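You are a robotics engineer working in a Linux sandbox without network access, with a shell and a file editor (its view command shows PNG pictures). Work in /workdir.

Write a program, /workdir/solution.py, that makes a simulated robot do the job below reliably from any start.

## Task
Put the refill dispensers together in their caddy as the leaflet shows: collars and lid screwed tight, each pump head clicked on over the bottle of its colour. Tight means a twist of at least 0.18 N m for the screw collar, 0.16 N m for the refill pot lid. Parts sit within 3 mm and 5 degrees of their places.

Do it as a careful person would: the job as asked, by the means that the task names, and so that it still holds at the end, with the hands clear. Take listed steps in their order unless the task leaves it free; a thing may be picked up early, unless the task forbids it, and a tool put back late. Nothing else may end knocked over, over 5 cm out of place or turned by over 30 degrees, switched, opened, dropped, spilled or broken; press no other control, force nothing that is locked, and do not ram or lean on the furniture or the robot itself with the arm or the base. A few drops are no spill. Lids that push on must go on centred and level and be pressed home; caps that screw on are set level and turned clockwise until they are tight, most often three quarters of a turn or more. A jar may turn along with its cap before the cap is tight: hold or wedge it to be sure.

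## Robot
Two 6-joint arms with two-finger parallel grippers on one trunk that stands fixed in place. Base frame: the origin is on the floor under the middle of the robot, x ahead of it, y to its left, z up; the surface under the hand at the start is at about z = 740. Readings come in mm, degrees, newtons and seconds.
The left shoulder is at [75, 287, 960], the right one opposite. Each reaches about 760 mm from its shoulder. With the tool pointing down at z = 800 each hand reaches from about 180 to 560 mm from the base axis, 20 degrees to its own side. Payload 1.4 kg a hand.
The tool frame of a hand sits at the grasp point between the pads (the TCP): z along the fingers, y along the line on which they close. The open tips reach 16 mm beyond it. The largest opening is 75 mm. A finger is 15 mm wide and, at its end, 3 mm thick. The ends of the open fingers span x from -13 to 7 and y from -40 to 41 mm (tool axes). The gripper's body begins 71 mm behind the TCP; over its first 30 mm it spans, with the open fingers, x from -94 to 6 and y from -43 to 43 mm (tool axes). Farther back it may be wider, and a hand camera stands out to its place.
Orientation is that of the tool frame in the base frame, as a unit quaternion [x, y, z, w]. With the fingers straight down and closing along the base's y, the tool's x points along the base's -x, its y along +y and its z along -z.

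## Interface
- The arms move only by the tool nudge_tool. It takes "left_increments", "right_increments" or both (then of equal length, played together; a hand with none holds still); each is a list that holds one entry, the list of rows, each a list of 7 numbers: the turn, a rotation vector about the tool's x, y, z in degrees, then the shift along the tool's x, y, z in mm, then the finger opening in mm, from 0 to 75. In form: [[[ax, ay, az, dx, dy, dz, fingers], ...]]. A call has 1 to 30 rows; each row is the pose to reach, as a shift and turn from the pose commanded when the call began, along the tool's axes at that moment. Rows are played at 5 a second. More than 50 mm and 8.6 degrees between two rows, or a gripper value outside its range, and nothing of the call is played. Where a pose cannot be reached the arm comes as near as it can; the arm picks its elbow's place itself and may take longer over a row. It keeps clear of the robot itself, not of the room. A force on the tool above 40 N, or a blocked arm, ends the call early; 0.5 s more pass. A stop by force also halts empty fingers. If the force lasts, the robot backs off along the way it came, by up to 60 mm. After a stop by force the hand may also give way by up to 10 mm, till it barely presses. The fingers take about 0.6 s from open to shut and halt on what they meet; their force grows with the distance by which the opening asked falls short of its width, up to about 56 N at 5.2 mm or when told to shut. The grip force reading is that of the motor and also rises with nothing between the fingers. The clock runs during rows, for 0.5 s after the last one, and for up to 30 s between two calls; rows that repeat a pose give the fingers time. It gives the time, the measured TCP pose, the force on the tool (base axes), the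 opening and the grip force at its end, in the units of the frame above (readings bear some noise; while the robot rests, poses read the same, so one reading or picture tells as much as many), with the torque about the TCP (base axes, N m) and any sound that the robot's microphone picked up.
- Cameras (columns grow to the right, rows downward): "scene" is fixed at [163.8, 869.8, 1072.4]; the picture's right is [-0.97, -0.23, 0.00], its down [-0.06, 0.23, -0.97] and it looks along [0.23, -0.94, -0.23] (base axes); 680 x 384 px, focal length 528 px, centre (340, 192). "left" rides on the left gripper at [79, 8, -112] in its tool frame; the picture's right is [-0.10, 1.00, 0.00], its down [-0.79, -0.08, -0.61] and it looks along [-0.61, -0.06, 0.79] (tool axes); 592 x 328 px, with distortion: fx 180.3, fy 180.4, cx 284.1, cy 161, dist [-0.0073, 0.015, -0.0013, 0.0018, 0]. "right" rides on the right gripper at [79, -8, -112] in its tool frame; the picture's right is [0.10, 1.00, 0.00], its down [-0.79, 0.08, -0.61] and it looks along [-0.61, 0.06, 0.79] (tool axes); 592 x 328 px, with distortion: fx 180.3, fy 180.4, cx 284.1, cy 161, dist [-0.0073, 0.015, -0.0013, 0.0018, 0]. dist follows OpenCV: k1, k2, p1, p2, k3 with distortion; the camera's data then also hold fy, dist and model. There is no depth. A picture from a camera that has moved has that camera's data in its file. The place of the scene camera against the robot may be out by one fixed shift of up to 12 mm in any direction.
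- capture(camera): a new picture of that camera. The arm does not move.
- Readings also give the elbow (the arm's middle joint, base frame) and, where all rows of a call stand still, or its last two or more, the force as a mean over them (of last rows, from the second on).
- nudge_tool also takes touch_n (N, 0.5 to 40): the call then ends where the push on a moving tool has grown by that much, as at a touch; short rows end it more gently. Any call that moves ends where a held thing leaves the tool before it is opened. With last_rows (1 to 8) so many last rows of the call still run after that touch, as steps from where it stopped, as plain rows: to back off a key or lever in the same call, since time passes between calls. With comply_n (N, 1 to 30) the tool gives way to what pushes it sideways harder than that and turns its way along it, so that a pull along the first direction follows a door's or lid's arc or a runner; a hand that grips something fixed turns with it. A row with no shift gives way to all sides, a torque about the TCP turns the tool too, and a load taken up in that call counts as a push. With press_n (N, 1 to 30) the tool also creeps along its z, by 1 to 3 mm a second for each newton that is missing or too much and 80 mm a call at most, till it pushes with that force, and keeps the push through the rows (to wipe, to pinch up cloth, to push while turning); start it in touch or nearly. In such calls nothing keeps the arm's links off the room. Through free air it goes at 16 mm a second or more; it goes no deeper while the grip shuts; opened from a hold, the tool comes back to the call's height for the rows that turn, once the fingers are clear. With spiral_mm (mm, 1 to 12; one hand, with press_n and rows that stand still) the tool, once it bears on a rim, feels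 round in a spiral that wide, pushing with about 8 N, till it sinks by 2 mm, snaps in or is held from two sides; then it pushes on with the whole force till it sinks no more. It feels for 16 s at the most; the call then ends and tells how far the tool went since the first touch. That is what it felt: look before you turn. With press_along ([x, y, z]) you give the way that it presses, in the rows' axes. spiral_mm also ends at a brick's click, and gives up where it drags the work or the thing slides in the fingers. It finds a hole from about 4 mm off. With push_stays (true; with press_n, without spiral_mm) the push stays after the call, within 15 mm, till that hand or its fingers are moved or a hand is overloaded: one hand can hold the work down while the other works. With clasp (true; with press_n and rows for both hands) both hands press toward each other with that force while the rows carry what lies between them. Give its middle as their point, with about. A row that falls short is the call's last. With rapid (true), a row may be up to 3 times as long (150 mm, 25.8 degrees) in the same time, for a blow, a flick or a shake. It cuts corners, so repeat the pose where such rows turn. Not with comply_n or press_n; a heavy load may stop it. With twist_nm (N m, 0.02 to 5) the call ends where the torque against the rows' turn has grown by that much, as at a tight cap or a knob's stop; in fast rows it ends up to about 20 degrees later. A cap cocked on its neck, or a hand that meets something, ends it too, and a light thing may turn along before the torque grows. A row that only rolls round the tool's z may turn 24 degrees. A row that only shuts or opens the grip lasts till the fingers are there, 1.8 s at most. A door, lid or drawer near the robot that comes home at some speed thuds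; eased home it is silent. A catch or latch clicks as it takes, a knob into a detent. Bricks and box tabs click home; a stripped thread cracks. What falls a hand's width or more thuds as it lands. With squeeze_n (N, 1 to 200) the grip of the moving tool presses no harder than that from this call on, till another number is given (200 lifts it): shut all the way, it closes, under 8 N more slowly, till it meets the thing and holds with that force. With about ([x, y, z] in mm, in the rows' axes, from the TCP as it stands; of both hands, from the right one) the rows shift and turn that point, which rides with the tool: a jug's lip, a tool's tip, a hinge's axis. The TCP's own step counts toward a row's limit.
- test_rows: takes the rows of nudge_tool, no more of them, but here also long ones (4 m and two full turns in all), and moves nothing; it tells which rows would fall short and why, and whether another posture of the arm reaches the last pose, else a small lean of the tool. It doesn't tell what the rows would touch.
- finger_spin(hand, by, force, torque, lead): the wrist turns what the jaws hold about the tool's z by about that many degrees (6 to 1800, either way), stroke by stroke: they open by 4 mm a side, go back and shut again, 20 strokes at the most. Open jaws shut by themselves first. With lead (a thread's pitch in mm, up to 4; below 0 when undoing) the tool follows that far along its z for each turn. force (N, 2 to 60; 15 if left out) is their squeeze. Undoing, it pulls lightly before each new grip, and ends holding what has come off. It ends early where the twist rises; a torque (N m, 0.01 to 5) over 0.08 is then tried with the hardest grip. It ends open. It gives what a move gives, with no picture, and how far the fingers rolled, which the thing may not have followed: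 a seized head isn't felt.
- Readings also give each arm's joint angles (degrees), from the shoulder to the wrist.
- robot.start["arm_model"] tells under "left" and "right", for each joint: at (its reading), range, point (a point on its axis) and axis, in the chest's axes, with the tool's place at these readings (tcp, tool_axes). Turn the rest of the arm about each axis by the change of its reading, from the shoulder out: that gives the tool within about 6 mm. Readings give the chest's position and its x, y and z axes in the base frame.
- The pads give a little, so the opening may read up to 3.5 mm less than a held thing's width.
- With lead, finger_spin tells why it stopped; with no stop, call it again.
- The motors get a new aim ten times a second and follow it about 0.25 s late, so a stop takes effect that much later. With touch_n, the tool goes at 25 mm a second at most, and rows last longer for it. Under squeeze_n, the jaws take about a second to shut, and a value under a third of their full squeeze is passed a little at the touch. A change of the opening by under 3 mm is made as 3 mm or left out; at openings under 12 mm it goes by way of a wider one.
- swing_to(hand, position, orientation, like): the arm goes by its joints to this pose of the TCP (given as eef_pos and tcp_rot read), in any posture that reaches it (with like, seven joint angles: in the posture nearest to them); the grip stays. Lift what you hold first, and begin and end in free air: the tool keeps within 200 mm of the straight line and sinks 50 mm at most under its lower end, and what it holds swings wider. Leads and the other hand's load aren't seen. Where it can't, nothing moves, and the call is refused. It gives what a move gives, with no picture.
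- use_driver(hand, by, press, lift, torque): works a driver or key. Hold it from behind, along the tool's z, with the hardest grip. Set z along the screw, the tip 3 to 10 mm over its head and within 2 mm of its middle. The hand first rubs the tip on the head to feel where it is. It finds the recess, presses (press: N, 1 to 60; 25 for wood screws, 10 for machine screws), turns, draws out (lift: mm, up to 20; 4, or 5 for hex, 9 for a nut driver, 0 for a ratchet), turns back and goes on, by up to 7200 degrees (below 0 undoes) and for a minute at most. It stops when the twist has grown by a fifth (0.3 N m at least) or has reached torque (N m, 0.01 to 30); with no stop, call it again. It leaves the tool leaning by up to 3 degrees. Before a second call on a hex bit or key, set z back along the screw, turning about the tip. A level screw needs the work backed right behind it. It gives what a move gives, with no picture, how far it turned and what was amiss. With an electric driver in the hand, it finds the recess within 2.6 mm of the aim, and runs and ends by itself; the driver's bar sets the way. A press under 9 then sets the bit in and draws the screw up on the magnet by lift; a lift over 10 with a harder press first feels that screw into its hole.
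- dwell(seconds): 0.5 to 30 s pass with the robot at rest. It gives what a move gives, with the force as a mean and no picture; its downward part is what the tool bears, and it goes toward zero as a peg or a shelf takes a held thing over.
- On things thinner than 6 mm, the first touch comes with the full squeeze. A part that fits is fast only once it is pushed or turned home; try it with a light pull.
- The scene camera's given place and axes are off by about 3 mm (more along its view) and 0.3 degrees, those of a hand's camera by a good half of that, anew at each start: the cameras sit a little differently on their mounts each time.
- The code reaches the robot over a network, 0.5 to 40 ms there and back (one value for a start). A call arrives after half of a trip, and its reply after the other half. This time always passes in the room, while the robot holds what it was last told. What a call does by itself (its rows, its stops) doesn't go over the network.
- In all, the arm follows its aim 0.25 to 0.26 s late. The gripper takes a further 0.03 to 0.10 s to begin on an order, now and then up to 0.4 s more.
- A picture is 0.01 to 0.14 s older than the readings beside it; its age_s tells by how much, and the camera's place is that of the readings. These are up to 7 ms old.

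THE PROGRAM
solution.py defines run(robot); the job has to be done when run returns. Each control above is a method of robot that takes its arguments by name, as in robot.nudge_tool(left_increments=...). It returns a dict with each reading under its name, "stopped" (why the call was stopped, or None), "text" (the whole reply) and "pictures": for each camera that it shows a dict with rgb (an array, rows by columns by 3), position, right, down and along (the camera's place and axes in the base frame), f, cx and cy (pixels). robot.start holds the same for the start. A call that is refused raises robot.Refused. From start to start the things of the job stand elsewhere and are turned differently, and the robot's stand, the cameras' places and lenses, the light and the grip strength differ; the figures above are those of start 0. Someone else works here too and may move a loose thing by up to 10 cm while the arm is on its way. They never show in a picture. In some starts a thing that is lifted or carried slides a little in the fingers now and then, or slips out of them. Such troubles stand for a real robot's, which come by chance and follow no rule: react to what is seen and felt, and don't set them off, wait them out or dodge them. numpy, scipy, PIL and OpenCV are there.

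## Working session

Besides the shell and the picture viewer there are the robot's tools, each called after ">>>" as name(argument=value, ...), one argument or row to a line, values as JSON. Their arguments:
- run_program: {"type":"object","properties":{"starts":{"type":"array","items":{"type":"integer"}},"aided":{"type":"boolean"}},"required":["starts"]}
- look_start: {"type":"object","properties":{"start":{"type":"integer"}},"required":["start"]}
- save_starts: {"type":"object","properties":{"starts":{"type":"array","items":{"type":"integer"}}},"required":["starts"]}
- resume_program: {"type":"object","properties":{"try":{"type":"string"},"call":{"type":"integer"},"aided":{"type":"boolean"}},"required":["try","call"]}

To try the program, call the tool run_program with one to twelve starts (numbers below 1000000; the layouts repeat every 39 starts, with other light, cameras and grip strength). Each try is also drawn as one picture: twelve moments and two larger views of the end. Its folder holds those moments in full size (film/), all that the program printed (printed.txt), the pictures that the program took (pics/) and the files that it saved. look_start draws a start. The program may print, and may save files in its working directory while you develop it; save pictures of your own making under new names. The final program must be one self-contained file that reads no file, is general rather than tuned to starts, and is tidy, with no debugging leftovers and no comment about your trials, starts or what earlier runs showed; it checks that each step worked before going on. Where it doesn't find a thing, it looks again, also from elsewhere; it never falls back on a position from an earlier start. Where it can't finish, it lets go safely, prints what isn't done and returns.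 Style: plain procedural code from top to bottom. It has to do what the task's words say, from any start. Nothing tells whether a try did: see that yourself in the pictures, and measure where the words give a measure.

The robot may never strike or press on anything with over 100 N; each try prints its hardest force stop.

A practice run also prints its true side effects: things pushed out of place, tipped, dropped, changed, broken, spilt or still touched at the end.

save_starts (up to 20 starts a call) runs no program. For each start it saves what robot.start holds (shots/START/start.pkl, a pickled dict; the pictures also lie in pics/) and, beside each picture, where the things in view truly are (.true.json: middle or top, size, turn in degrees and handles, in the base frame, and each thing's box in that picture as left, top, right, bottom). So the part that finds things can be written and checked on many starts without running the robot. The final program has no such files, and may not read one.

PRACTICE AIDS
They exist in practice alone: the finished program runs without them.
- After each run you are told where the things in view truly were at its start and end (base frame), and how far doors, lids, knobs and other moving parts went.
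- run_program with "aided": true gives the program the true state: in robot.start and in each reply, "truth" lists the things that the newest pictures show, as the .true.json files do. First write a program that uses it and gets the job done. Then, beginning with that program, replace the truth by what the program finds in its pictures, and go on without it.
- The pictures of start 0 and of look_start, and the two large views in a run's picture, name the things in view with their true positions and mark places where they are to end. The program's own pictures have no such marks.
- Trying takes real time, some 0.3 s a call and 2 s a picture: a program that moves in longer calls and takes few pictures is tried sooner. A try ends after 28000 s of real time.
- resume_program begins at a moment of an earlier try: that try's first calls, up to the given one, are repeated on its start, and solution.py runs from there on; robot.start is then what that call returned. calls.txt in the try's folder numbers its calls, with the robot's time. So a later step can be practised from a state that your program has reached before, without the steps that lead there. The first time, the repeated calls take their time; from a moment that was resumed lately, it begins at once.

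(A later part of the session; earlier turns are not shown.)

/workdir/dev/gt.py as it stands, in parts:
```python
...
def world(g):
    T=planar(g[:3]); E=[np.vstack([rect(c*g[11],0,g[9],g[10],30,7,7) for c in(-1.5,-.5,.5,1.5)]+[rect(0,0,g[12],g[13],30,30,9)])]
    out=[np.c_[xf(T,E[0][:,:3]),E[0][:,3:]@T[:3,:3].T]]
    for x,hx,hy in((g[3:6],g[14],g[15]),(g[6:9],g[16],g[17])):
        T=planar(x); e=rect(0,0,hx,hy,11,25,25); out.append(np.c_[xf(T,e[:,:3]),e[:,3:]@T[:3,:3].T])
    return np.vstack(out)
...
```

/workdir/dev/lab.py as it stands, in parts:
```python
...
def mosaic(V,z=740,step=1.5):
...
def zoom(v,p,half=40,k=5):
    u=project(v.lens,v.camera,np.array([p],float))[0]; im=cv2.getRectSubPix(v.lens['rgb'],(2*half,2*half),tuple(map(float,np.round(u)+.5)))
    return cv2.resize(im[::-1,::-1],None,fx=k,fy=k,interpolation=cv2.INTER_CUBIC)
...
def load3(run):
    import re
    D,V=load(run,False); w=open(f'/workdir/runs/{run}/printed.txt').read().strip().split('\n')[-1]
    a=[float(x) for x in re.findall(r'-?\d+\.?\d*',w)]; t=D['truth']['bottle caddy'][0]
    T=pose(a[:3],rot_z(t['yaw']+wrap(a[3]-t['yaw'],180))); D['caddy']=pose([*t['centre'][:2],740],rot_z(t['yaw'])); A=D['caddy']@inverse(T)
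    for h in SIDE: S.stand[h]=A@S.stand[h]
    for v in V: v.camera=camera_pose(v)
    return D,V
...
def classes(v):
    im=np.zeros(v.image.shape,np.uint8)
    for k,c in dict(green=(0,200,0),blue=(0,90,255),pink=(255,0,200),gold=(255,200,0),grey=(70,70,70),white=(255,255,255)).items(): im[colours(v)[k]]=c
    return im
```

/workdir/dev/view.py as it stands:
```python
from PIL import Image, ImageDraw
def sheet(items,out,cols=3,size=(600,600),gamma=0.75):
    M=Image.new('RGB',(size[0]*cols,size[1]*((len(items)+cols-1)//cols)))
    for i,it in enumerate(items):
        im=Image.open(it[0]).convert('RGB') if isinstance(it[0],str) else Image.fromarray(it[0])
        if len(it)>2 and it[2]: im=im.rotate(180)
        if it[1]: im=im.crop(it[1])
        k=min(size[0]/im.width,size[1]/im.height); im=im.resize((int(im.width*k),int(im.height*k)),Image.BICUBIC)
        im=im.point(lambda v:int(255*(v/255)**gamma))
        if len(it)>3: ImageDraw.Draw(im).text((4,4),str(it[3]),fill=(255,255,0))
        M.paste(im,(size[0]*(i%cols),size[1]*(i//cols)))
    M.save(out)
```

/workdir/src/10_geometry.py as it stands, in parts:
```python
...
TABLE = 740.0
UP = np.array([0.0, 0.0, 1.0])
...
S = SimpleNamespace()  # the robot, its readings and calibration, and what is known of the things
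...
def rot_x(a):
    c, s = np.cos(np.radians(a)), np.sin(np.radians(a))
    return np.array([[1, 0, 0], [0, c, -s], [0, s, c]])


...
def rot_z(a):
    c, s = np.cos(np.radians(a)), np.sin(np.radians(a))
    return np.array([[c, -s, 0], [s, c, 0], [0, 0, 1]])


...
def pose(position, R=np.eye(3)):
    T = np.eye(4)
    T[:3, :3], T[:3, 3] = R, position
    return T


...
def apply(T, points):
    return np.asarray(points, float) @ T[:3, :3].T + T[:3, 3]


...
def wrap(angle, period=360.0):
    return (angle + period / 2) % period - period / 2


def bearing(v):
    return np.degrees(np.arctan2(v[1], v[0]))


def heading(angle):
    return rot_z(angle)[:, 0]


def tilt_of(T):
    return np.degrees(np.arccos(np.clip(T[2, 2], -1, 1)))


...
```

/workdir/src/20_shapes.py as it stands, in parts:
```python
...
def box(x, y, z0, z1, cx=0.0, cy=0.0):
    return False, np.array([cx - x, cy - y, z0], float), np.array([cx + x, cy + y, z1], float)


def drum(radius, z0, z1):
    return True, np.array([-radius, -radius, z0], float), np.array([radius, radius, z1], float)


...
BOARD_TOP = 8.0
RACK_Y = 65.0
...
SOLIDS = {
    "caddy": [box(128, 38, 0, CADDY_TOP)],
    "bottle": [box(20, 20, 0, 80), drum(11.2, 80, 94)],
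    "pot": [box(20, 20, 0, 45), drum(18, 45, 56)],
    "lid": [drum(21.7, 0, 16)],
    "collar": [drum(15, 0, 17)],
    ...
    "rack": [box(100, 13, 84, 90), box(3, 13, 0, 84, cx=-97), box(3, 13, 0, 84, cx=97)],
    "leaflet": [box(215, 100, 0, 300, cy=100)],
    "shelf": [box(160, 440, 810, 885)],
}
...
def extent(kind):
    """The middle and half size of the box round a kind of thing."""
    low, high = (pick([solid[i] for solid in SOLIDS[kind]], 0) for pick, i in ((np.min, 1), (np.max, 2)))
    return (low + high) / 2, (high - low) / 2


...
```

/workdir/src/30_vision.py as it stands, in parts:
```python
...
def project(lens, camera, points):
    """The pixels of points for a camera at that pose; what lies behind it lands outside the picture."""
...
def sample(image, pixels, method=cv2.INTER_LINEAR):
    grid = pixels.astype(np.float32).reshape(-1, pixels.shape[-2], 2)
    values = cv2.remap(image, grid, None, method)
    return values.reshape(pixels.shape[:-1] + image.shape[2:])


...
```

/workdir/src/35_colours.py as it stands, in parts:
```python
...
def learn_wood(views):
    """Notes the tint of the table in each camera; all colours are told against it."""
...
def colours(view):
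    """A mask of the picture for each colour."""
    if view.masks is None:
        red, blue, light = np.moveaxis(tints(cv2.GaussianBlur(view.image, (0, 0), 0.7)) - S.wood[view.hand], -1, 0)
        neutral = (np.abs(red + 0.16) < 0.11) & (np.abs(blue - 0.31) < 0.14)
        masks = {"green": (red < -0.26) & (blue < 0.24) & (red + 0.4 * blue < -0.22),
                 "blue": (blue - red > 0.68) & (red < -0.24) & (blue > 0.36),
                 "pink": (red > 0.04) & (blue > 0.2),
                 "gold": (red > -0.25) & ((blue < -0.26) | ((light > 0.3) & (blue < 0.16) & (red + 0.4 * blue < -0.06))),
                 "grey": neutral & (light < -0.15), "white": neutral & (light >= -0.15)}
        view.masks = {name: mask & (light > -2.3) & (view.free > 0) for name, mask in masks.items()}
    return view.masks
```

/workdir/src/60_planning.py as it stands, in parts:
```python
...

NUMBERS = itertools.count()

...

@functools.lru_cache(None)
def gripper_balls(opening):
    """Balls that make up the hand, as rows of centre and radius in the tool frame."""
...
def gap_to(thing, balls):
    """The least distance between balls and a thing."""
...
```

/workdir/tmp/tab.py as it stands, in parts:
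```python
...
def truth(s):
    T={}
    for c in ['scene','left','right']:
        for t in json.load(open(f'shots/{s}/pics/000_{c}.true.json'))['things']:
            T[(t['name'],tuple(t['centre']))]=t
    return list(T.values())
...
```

View /workdir/tmp/a.png

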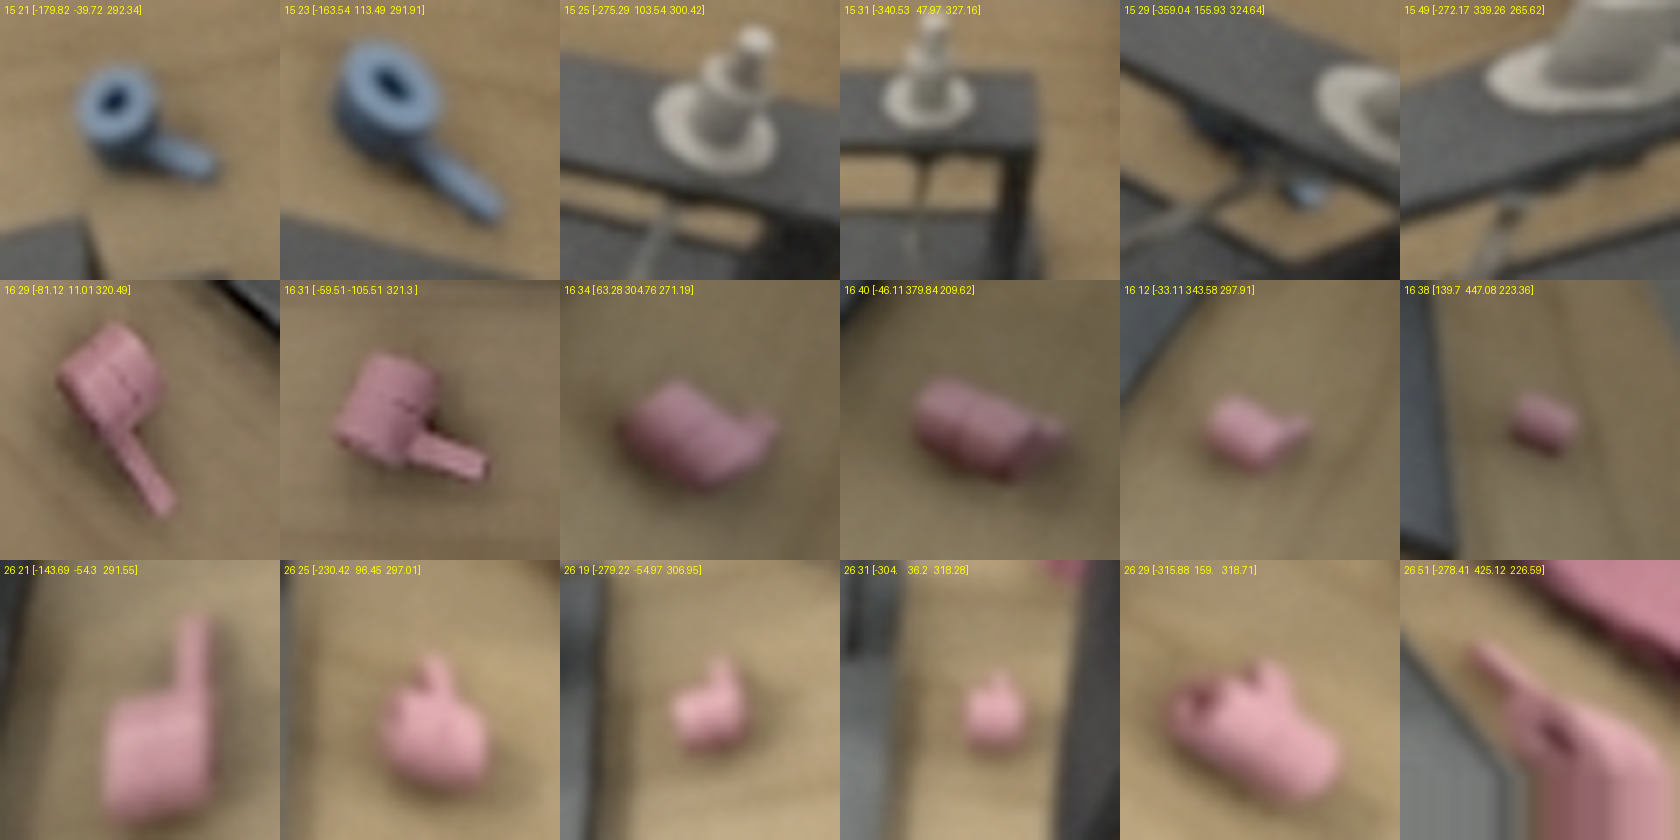

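```bash
cd /workdir; rm -f tmp/a.png; export OMP_NUM_THREADS=1 OPENBLAS_NUM_THREADS=1
python3 - <<'E'
p='src/35_colours.py'; s=open(p).read()
s=s.replace('''                 "grey": neutral''','''                 "wood": (np.abs(red) < 0.12) & (np.abs(blue + 0.03) < 0.21),
                 "grey": neutral''')
open(p,'w').write(s)
p='src/20_shapes.py'; s=open(p).read()
s=s.replace('''    "leaflet": [box(215, 100, 0, 300, cy=100)],
''','''    "leaflet": [box(212, 100, low, low + 60, cy=100 + 0.35 * low) for low in range(0, 300, 60)],
    "wall": [box(600, 50, 0, 600, cy=50)],
    "cloth": [drum(30, 0, 60)],
''')
open(p,'w').write(s)
E
cat > src/55_finding.py <<'E'
# ---------------------------------------------------------------- finding things

CELL = 3.0
XS, YS = np.arange(130, 740, CELL), np.arange(-690, 690, CELL)
NUMBERS = itertools.count()
LYING = rot_x(90)
# The ways in which a kind of thing can rest, as turns from upright.
RESTS = {"bottle": [np.eye(3), LYING], "pot": [np.eye(3), LYING, rot_x(180)],
         "lid": [np.eye(3), rot_x(180)], "collar": [np.eye(3), LYING, rot_x(180)],
         "head": [np.eye(3), rot_x(180), LYING @ rot_z(76.5), LYING @ rot_z(-76.5)], "insert": [rot_x(83.5)]}


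def new_thing(kind, T=None, colour=None):
    thing = SimpleNamespace(number=next(NUMBERS), kind=kind, T=T, colour=colour, halo=1.5, held=None, match=1.0)
    S.things.append(thing)
    return thing


def things_of(*kinds):
    return [thing for thing in S.things if thing.kind in kinds and thing.T is not None]


@functools.lru_cache(None)
def hulls(kind):
    """The corners of each convex piece of a thing."""
    return [np.array([high[0] * heading(a) + z * UP for a in range(0, 360, 30) for z in (low[2], high[2])] if is_round
                     else list(itertools.product(*zip(low, high)))) for is_round, low, high in SOLIDS[kind]]


def silhouette(view, kind, T, corner=(0, 0), size=None):
    """The pixels that a thing at pose T covers, in the whole picture or in a window of it."""
    mask = np.zeros(size or view.free.shape, np.uint8)
    for points in hulls(kind):
        points = apply(T, points)
        if ((points - view.camera[:3, 3]) @ view.camera[:3, 2]).min() > 5:
            pixels = np.clip(project(view.lens, view.camera, points) - corner, -2000, 2000)
            cv2.fillConvexPoly(mask, cv2.convexHull(np.round(8 * pixels).astype(np.int32)), 1, shift=3)
    return mask


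def unexplained(view, thing):
    """The part of a picture in which neither the gripper nor another known thing shows."""
    covered = sum(silhouette(view, other.kind, other.T) for other in things_of("caddy", "rack", *RESTS) if other is not thing)
    return (view.free > 0) & (cv2.dilate(covered, np.ones((3, 3), np.uint8)) == 0)


def share_maps(views, names, z, masks=None):
    """For each colour and each cell of a level plane, the share of the views that show the colour there."""
    grid = np.stack(np.broadcast_arrays(XS[:, None], YS[None, :], float(z)), -1)
    total = np.zeros(grid.shape[:2] + (len(names) + 1,))
    for view, mask in zip(views, masks or [view.free > 0 for view in views]):
        layers = np.dstack([mask & colours(view)[name] for name in names] + [mask]).astype(np.float32)
        ray = view.camera[:3, 3] - grid
        steepness = np.maximum(ray[..., 2], 0) / np.linalg.norm(ray, axis=2)
        total += sample(layers, project(view.lens, view.camera, grid)) * (steepness ** 3 * (steepness > 0.25))[..., None]
    return np.moveaxis(total[..., :-1] / (total[..., -1:] + 0.01), -1, 0).astype(np.float32)


def best_patch(layers, yaws, allowed):
    """The level pose at which rectangles, each (map, x from, x to, y from, y to, weight), hold the most."""
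    best, reach = (-np.inf, None), 80
    offsets = np.stack(np.meshgrid(*[CELL * np.arange(-reach, reach + 1)] * 2, indexing="ij"), -1)
    for yaw in yaws:
        x, y = np.moveaxis(offsets @ rot_z(yaw)[:2, :2], -1, 0)
        score = 0
        for image, x0, x1, y0, y1, weight in layers:
            inside = np.clip(np.minimum.reduce([x - x0, x1 - x, y - y0, y1 - y]) / CELL + 0.5, 0, 1)
            score = score + cv2.filter2D(image, -1, (weight * inside).astype(np.float32), borderType=cv2.BORDER_CONSTANT)
        i, j = np.unravel_index(np.where(allowed, score, -np.inf).argmax(), score.shape)
        if score[i, j] > best[0]:
            best = score[i, j], pose([XS[i], YS[j], TABLE], rot_z(yaw))
    return best[1]


def find_furniture(views):
    """Finds the boards, the rack, the leaflet, the walls, the cloth and the table's front edge."""
    wood, grey, white = share_maps(views, ("wood", "grey", "white"), TABLE + 4)
    x, y = np.meshgrid(XS, YS, indexing="ij")
    new_thing("shelf", np.eye(4))
    for kind, side in (("tray", y > 0), ("board", y < 0)):
        a, b = extent(kind)[1][:2]
        layers = [(grey - wood, -a, a, -b, b, 1), (wood, -a - 20, a + 20, -b - 20, b + 20, 1), (wood, -a, a, -b, b, -1)]
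        board = new_thing(kind, best_patch(layers, range(-120, -59, 2), side))
    new_thing("rack", board.T @ pose([0, RACK_Y, BOARD_TOP]))
    layers = [(white - wood, -210, 210, 0, 25, 1), (wood - white, -235, 235, -25, 0, 1),
              (wood - white, -250, -215, 0, 25, 1), (wood - white, 215, 250, 0, 25, 1)]
    new_thing("leaflet", best_patch(layers, range(-110, -69, 2), x > 450))
    pink = share_maps(views, ("pink",), TABLE + 25)[0]
    cloth = cv2.erode((pink > 0.7).astype(np.uint8), cv2.getStructuringElement(cv2.MORPH_ELLIPSE, (21, 21)))
    rim = cloth > cv2.erode(cloth, np.ones((3, 3), np.uint8))
    for place in np.c_[x[rim], y[rim]]:
        if all(np.linalg.norm(place - other.T[:2, 3]) > 35 for other in things_of("cloth")):
            new_thing("cloth", pose([*place, TABLE]))
    middle = (XS > board.T[0, 3] - 150) & (XS < board.T[0, 3] + 100)
    span = YS[(wood[middle] > 0.5).mean(0) > 0.2]
    new_thing("wall", pose([400, span.max() - 5, TABLE]))
    new_thing("wall", pose([400, span.min() + 5, TABLE], rot_z(180)))
    S.front = XS[(wood[:, np.abs(YS) < 300] > 0.5).mean(1) > 0.15].min()


def ground_at(place):
    """The height of the table or board under a place."""
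    return TABLE + BOARD_TOP * any(gap_to(board, np.array([[*place[:2], TABLE + 4, 0]])) < 0 for board in things_of("tray", "board"))


def resting(kind, R, place):
    """The pose of a thing, turned by R, that rests with its middle over a place."""
    lowest = (np.vstack(hulls(kind)) @ R[2]).min()
    return pose([*(place[:2] - R[:2] @ extent(kind)[0] * [1, 1]), ground_at(place) - lowest], R)


def likeness(thing, T, windows):
    """How well a thing at pose T covers its colour in the windows, from 0 to 1."""
    both = either = 0.0
    for w in windows:
        shape = (silhouette(w.view, thing.kind, T, w.corner, w.open.shape) > 0) & w.open
        both += w.weight * np.count_nonzero(shape & w.own)
        either += w.weight * np.count_nonzero(shape | w.colour)
    return both / max(either, 1e-9)


def windows_round(thing, point, views, masks):
    """The best few views of a point, each cut down to what lies near it."""
    windows, radius = [], 1.25 * np.linalg.norm(extent(thing.kind)[1]) + 6
    for view, mask in zip(views, masks):
        distance = np.linalg.norm(point - view.camera[:3, 3])
        around = project(view.lens, view.camera, point + radius * np.vstack([np.eye(3), -np.eye(3)]) @ view.camera[:3, :3].T)
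        low, high = np.clip([around.min(0), around.max(0) + 1], 0, mask.shape[::-1]).astype(int)
        core = sample(mask.astype(np.float32), project(view.lens, view.camera, point + 0.3 * radius * np.vstack([np.eye(3), -np.eye(3)])))
        if core.mean() > 0.6 and (high - low).min() > 4:
            cut = np.s_[low[1]:high[1], low[0]:high[0]]
            colour = colours(view)[thing.colour][cut] & mask[cut]
            label = (colours(view)["white"] | colours(view)["grey"])[cut] & (cv2.morphologyEx(
                colour.astype(np.uint8), cv2.MORPH_CLOSE, np.ones((int(7000 / distance), int(7000 / distance)), np.uint8)) > 0)
            windows.append(SimpleNamespace(view=view, corner=low, open=mask[cut], colour=colour, weight=1 / np.prod(np.ptp(around, axis=0)),
                                           own=colour | label if thing.kind in ("bottle", "pot") else colour, rank=distance / core.mean()))
    return sorted(windows, key=lambda w: w.rank)[:5]


def climb(thing, R, place, windows):
    """Shifts and turns a resting thing for as long as it covers its colour better."""
    x = np.array([place[0], place[1], 0.0])
    best = likeness(thing, resting(thing.kind, R, x), windows)
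    for size in (6, 3, 3, 1.5, 1):
        for step in size * np.vstack([np.diag([1, 1, 2.5]), np.diag([-1, -1, -2.5])]):
            for _ in range(4):
                score = likeness(thing, resting(thing.kind, rot_z((x + step)[2]) @ R, x + step), windows)
                if score <= best:
                    break
                x, best = x + step, score
    return best, resting(thing.kind, rot_z(x[2]) @ R, x)


def spots_for(thing, views, masks):
    """The places where the views show a patch of the thing's colour and about its size."""
    middle, half = extent(thing.kind)
    z = TABLE + 4 + min(middle[2], 30)
    share = share_maps(views, (thing.colour,), z, masks)[0]
    size = min(half[0], 16) / CELL
    score = cv2.GaussianBlur(share, (0, 0), 0.6 * size) - cv2.GaussianBlur(share, (0, 0), 2.5 * size)
    peaks = np.argwhere((score > 0.08) & (score == cv2.dilate(score, np.ones((11, 11), np.uint8))))
    points = [np.array([XS[i], YS[j], z]) for i, j in sorted(peaks, key=lambda peak: -score[tuple(peak)])]
    taken = things_of("caddy", "leaflet", "wall", "cloth", *RESTS)
    return [p for p in points if all(gap_to(other, np.r_[p, 0][None]) > 3 for other in taken if other is not thing)][:6]


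def find(thing, views):
    """Looks for a thing that rests on the table or a board, and notes its pose; tells whether it is there."""
    masks, found = [unexplained(view, thing) for view in views], []
    for point in spots_for(thing, views, masks):
        windows = windows_round(thing, point, views, masks)
        for rest in RESTS[thing.kind] if windows else ():
            turns = sorted((rot_z(yaw) @ rest for yaw in range(0, 360, 20)),
                           key=lambda R: -likeness(thing, resting(thing.kind, R, point), windows))
            for R in turns[:1 + (thing.kind == "head")]:
                score, T = climb(thing, R, point, windows)
                found.append((score + 0.03 * (T[2, 2] > 0.9), T, windows))
    found.sort(key=lambda item: -item[0])
    note("  find", thing.kind, thing.colour, [(round(s, 2), T[:2, 3].round().tolist(), round(tilt_of(T))) for s, T, _ in found[:4]])
    if not found or found[0][0] < 0.45:
        return False
    thing.score, thing.T, windows = found[0]
    return True
E
python3 - <<'E'
p='/workdir/src/60_planning.py'; s=open(p).read()
a=s.index('NUMBERS = itertools.count()'); b=s.index('@functools.lru_cache(None)\ndef gripper_balls')
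open(p,'w').write(s[:a]+s[b:])
E
cat > dev/world.py <<'E'
KINDS={'bottle caddy':('caddy',None),'cleanser dispenser':('bottle','green'),'toner dispenser':('bottle','blue'),'lotion dispenser':('bottle','pink'),'refill pot':('pot','gold'),'refill pot lid':('lid','gold'),'screw collar':('collar','gold'),'pump head':('head',None),'pump insert':('insert','white'),'pump board':('board',None),'bottle board':('tray',None)}
def against(th,truth):
    ts=[t for n,L in truth.items() for t in L if n in KINDS and KINDS[n][0]==th.kind and KINDS[n][1] in (None,th.colour)]
    if not ts or th.T is None: return None
    c=apply(th.T,extent(th.kind)[0]); t=min(ts,key=lambda t:np.linalg.norm((c-t['centre'])[:2]))
    per={'bottle':90,'pot':90,'head':360,'caddy':360,'board':360,'tray':360}.get(th.kind,1e-3)
    return np.r_[c-t['centre'],wrap(bearing(th.T[:,0])-t['yaw'],per),tilt_of(th.T)-t['tilt']]
def of(kind,colour=None): return [t for t in S.things if t.kind==kind and colour in(None,t.colour)]
E
cat > tmp/f.py <<'E'
exec(open('/workdir/dev/lab.py').read()); exec(open('/workdir/dev/world.py').read())
verbose='-v' in sys.argv; log=[]
def note(*w): log.append(w)
it=[]
for n in [a for a in sys.argv[1:] if a[0]!='-']:
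    D,V=load3(n if '_' in n else f'022_start{n}'); learn_wood(V); S.things=[]; t0=time.time(); new_thing('caddy',D['caddy']); find_furniture(V); t1=time.time()-t0
    out=[]
    for k,c in [('bottle',c) for c in('green','blue','pink')]+[('pot','gold'),('lid','gold')]+[('collar','gold')]*3+[('head',c) for c in('green','blue','pink')]:
        th=new_thing(k,None,c); ok=find(th,V); e=against(th,D['truth'])
        bad=e is None or np.abs(e[:3]).max()>7 or abs(e[4])>5 or (abs(e[3])>15 and th.T[2,2]>.9)
        out.append(f'{k[0]}{th.score:.2f}' if ok else '-')
        if bad or verbose: print('   ',e,*log[-1])
    print(n,*out,[against(t,D['truth'])[[0,1,3]].round().tolist() if against(t,D['truth']) is not None else None for t in things_of('tray','board')],'front',S.front,f'{t1:.0f} {time.time()-t0:.0f}s',flush=True)
    im=mosaic(V,745,1.7)
    for th in S.things:
        if th.T is not None:
            for P in hulls(th.kind)[:1 if th.kind=='leaflet' else 9]:
                p=apply(th.T,P); cv2.polylines(im,[cv2.convexHull(np.c_[(650-p[:,1])/1.7,(800-p[:,0])/1.7].astype(np.int32))],True,(255,255,255))
    it.append((im,None,False,n))
sheet(it[:6],'/workdir/tmp/a.png',2,(765,412),.9)
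E
python3 tmp/f.py 0 8 15 16 17 26
```

```text
    [  0.5    5.     0.   -18.75   0.  ]   find bottle blue [(np.float64(0.9), [410.0, 420.0], 0), (np.float64(0.84), [412.0, 420.0], 0), (np.float64(0.66), [445.0, 476.0], 90), (np.float64(0.63), [442.0, 475.0], 90)]
    [ 15.5  -7.   -2.  136.   90. ]   find head green [(np.float64(0.62), [358.0, -291.0], 90), (np.float64(0.62), [359.0, -291.0], 90), (np.float64(0.61), [360.0, -300.0], 0), (np.float64(0.61), [357.0, -299.0], 180)]
    [13.  -4.  -2.  43.5 90. ]   find head pink [(np.float64(0.68), [259.0, -123.0], 90), (np.float64(0.66), [260.0, -140.0], 90), (np.float64(0.64), [258.0, -122.0], 90), (np.float64(0.63), [255.0, -132.0], 0)]
0 b0.77 b0.90 b0.70 p0.61 l0.89 c0.94 c0.89 c0.85 h0.62 h0.86 h0.68 [[-1.0, 4.0, 0.0], [3.0, -2.0, 0.0]] front 130.0 2 7s
    [-20.   -79.     0.    19.25   0.  ]   find pot gold [(np.float64(0.51), [325.0, 134.0], 0), (np.float64(0.46), [327.0, 166.0], 90), (np.float64(0.45), [324.0, 132.0], 180), (np.float64(0.31), [239.0, 568.0], 90)]
    [ 183.  -583.5   -8.     0.     0. ]   find lid gold [(np.float64(0.57), [507.0, -454.0], 0), (np.float64(0.54), [507.0, -454.0], 180), (np.float64(0.52), [340.0, -282.0], 0), (np.float64(0.5), [369.0, -400.0], 0)]
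    [  6.  535.5   7.   -0.   90. ]   find collar gold [(np.float64(0.52), [339.0, 248.0], 90), (np.float64(0.39), [342.0, 268.0], 0), (np.float64(0.37), [361.0, 207.0], 0), (np.float64(0.36), [342.0, 268.0], 180)]
    [  11.5    5.     0.  -126.5    0. ]   find head green [(np.float64(0.62), [300.0, -359.0], 0), (np.float64(0.61), [306.0, -365.0], 90), (np.float64(0.59), [291.0, -357.0], 90), (np.float64(0.59), [292.0, -353.0], 90)]
    [  10.     -8.5    -2.   -116.25   90.  ]   find head blue [(np.float64(0.65), [380.0, -340.0], 90), (np.float64(0.65), [391.0, -327.0], 90), (np.float64(0.65), [387.0, -335.0], 0), (np.float64(0.65), [392.0, -327.0], 90)]
8 b0.76 b0.84 b0.72 p0.51 l0.57 c0.86 c0.79 c0.52 h0.62 h0.65 h0.90 [[2.0, 1.0, 0.0], [2.0, -2.0, -1.0]] front 136.0 2 6s
    [35.  -2.5 -8.  -8.  90. ]   find pot gold [(np.float64(0.6), [348.0, 327.0], 90), (np.float64(0.56), [373.0, 321.0], 0), (np.float64(0.5), [370.0, 321.0], 180), (np.float64(0.31), [346.0, -356.0], 0)]
    [  5.    -9.     0.   117.75 180.  ]   find head green [(np.float64(0.65), [395.0, -341.0], 180), (np.float64(0.65), [387.0, -341.0], 90), (np.float64(0.64), [386.0, -341.0], 90), (np.float64(0.62), [395.0, -340.0], 0)]
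    None   find head blue [(np.float64(0.36), [567.0, -349.0], 0), (np.float64(0.36), [566.0, -349.0], 0), (np.float64(0.34), [571.0, -345.0], 90), (np.float64(0.33), [562.0, -359.0], 90)]
    [ -4.    13.     0.   177.25   0.  ]   find head pink [(np.float64(0.67), [376.0, -182.0], 0), (np.float64(0.67), [376.0, -182.0], 0), (np.float64(0.62), [376.0, -181.0], 180), (np.float64(0.62), [376.0, -181.0], 180)]
15 b0.95 b0.89 b0.82 p0.60 l0.74 c0.87 c0.87 c0.84 h0.65 - h0.67 [[0.0, 3.0, 0.0], [3.0, 0.0, 0.0]] front 130.0 2 7s
    [24.    4.    0.    3.75  0.  ]   find pot gold [(np.float64(0.49), [394.0, 394.0], 0), (np.float64(0.48), [565.0, 300.0], 0), (np.float64(0.47), [596.0, 304.0], 90), (np.float64(0.45), [419.0, 394.0], 90)]
    [  1.   14.5   2.  -79.5 -90. ]   find head pink [(np.float64(0.6), [268.0, -189.0], 0), (np.float64(0.6), [268.0, -188.0], 0), (np.float64(0.59), [258.0, -187.0], 90), (np.float64(0.58), [276.0, -189.0], 90)]
16 b0.89 b0.90 b0.92 p0.49 l0.95 c0.81 c0.74 c0.85 h0.51 h0.80 h0.60 [[3.0, 1.0, 0.0], [0.0, 1.0, 0.0]] front 151.0 2 7s
    [  4.    -4.5    0.   155.25 180.  ]   find head green [(np.float64(0.8), [446.0, -376.0], 180), (np.float64(0.76), [446.0, -376.0], 180), (np.float64(0.71), [446.0, -385.0], 90), (np.float64(0.71), [444.0, -385.0], 90)]
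    [  8. -13.   0.   2. 180.]   find head blue [(np.float64(0.75), [396.0, -416.0], 180), (np.float64(0.75), [396.0, -416.0], 180), (np.float64(0.75), [397.0, -416.0], 0), (np.float64(0.75), [397.0, -416.0], 0)]
17 b0.83 b0.88 b0.90 p0.70 l0.91 c0.86 c0.83 c0.54 h0.80 h0.75 h0.92 [[-2.0, 1.0, 0.0], [4.0, -2.0, 0.0]] front 142.0 2 7s
    [-1.   2.   0.  16.5  0. ]   find bottle green [(np.float64(0.57), [525.0, 267.0], 0), (np.float64(0.52), [529.0, 267.0], 0), (np.float64(0.36), [525.0, 247.0], 90), (np.float64(0.32), [594.0, 286.0], 90)]
    [-22.  -58.5   0.   -3.    0. ]   find pot gold [(np.float64(0.58), [412.0, 286.0], 0), (np.float64(0.57), [433.0, 342.0], 0), (np.float64(0.54), [424.0, 316.0], 90), (np.float64(0.53), [409.0, 285.0], 180)]
    [51.5 73.5  0.   0.   0. ]   find lid gold [(np.float64(0.53), [462.0, 356.0], 0), (np.float64(0.52), [468.0, -134.0], 0), (np.float64(0.5), [462.0, 356.0], 180), (np.float64(0.49), [468.0, -134.0], 180)]
    [   5.     7.5   -2.  -146.    90. ]   find head green [(np.float64(0.65), [386.0, -196.0], 90), (np.float64(0.65), [384.0, -188.0], 0), (np.float64(0.64), [384.0, -188.0], 0), (np.float64(0.64), [389.0, -195.0], 90)]
    [-13.    -3.     2.   -97.25 -90.  ]   find head pink [(np.float64(0.58), [498.0, -356.0], 0), (np.float64(0.57), [498.0, -356.0], 0), (np.float64(0.54), [497.0, -365.0], 90), (np.float64(0.54), [497.0, -365.0], 90)]
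26 b0.57 b0.75 b0.84 p0.58 l0.53 c0.84 c0.76 c0.66 h0.65 h0.74 h0.58 [[2.0, 3.0, 1.0], [1.0, -2.0, 0.0]] front 148.0 2 7s
```

View /workdir/tmp/a.png

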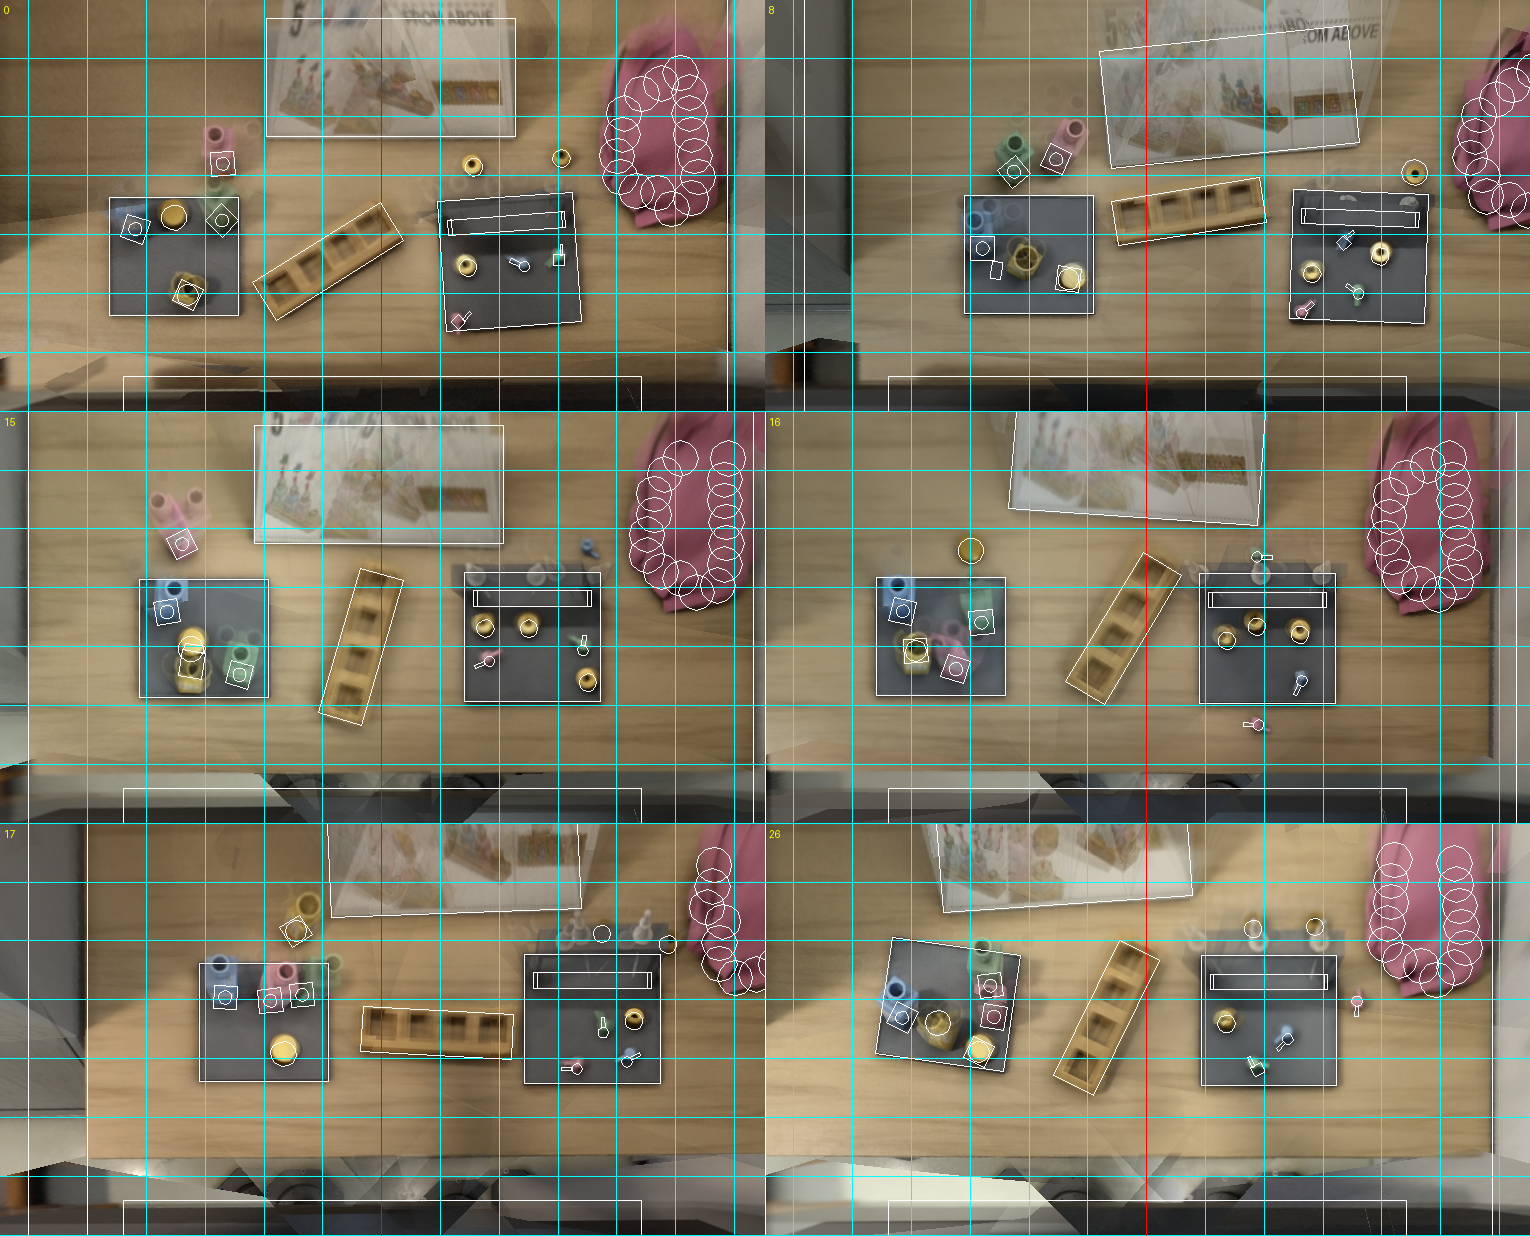

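```bash
cd /workdir; rm -f tmp/a.png; export OMP_NUM_THREADS=1 OPENBLAS_NUM_THREADS=1; 
sed -i 's/"gold": (red > -0.25) \& ((blue < -0.26) | ((light > 0.3) \& (blue < 0.16) \& (red + 0.4 \* blue < -0.06))),/"gold": (red > -0.24) \& ((blue < -0.26) | (red + 0.3 * blue < -0.065) \& (blue < 0.02 + 0.14 * (light > 0.3))),/' src/35_colours.py; grep gold src/35_colours.py
cat > tmp/c.py <<'E'
exec(open('/workdir/dev/lab.py').read())
it=[]
def pair(v,p,half,k):
    a=zoom(v,p,half,k); w=SimpleNamespace(lens=dict(v.lens,rgb=classes(v)),camera=v.camera); return np.vstack([a,zoom(w,p,half,k)])
for name,half,ns in (('refill pot',32,(0,8,15,16,26,30)),('pump head',18,(0,8,15,16,26,6))):
  for n in ns:
    D,V=load3(f'022_start{n}'); learn_wood(V); t=D['truth'][name][-1]; p=np.array(t['centre'])
    vs=[v for v in V if sample(v.free,project(v.lens,v.camera,p[None]))[0]==255]; vs.sort(key=lambda v:np.linalg.norm(v.camera[:3,3]-p))
    for v in (vs*6)[:3]: it.append((pair(v,p,half,5),None,False,f'{n} {v.n}'))
sheet(it,'/workdir/tmp/a.png',9,(170,340),.8)
E
python3 tmp/c.py
```

```text
                 "gold": (red > -0.24) & ((blue < -0.26) | (red + 0.3 * blue < -0.065) & (blue < 0.02 + 0.14 * (light > 0.3))),
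```

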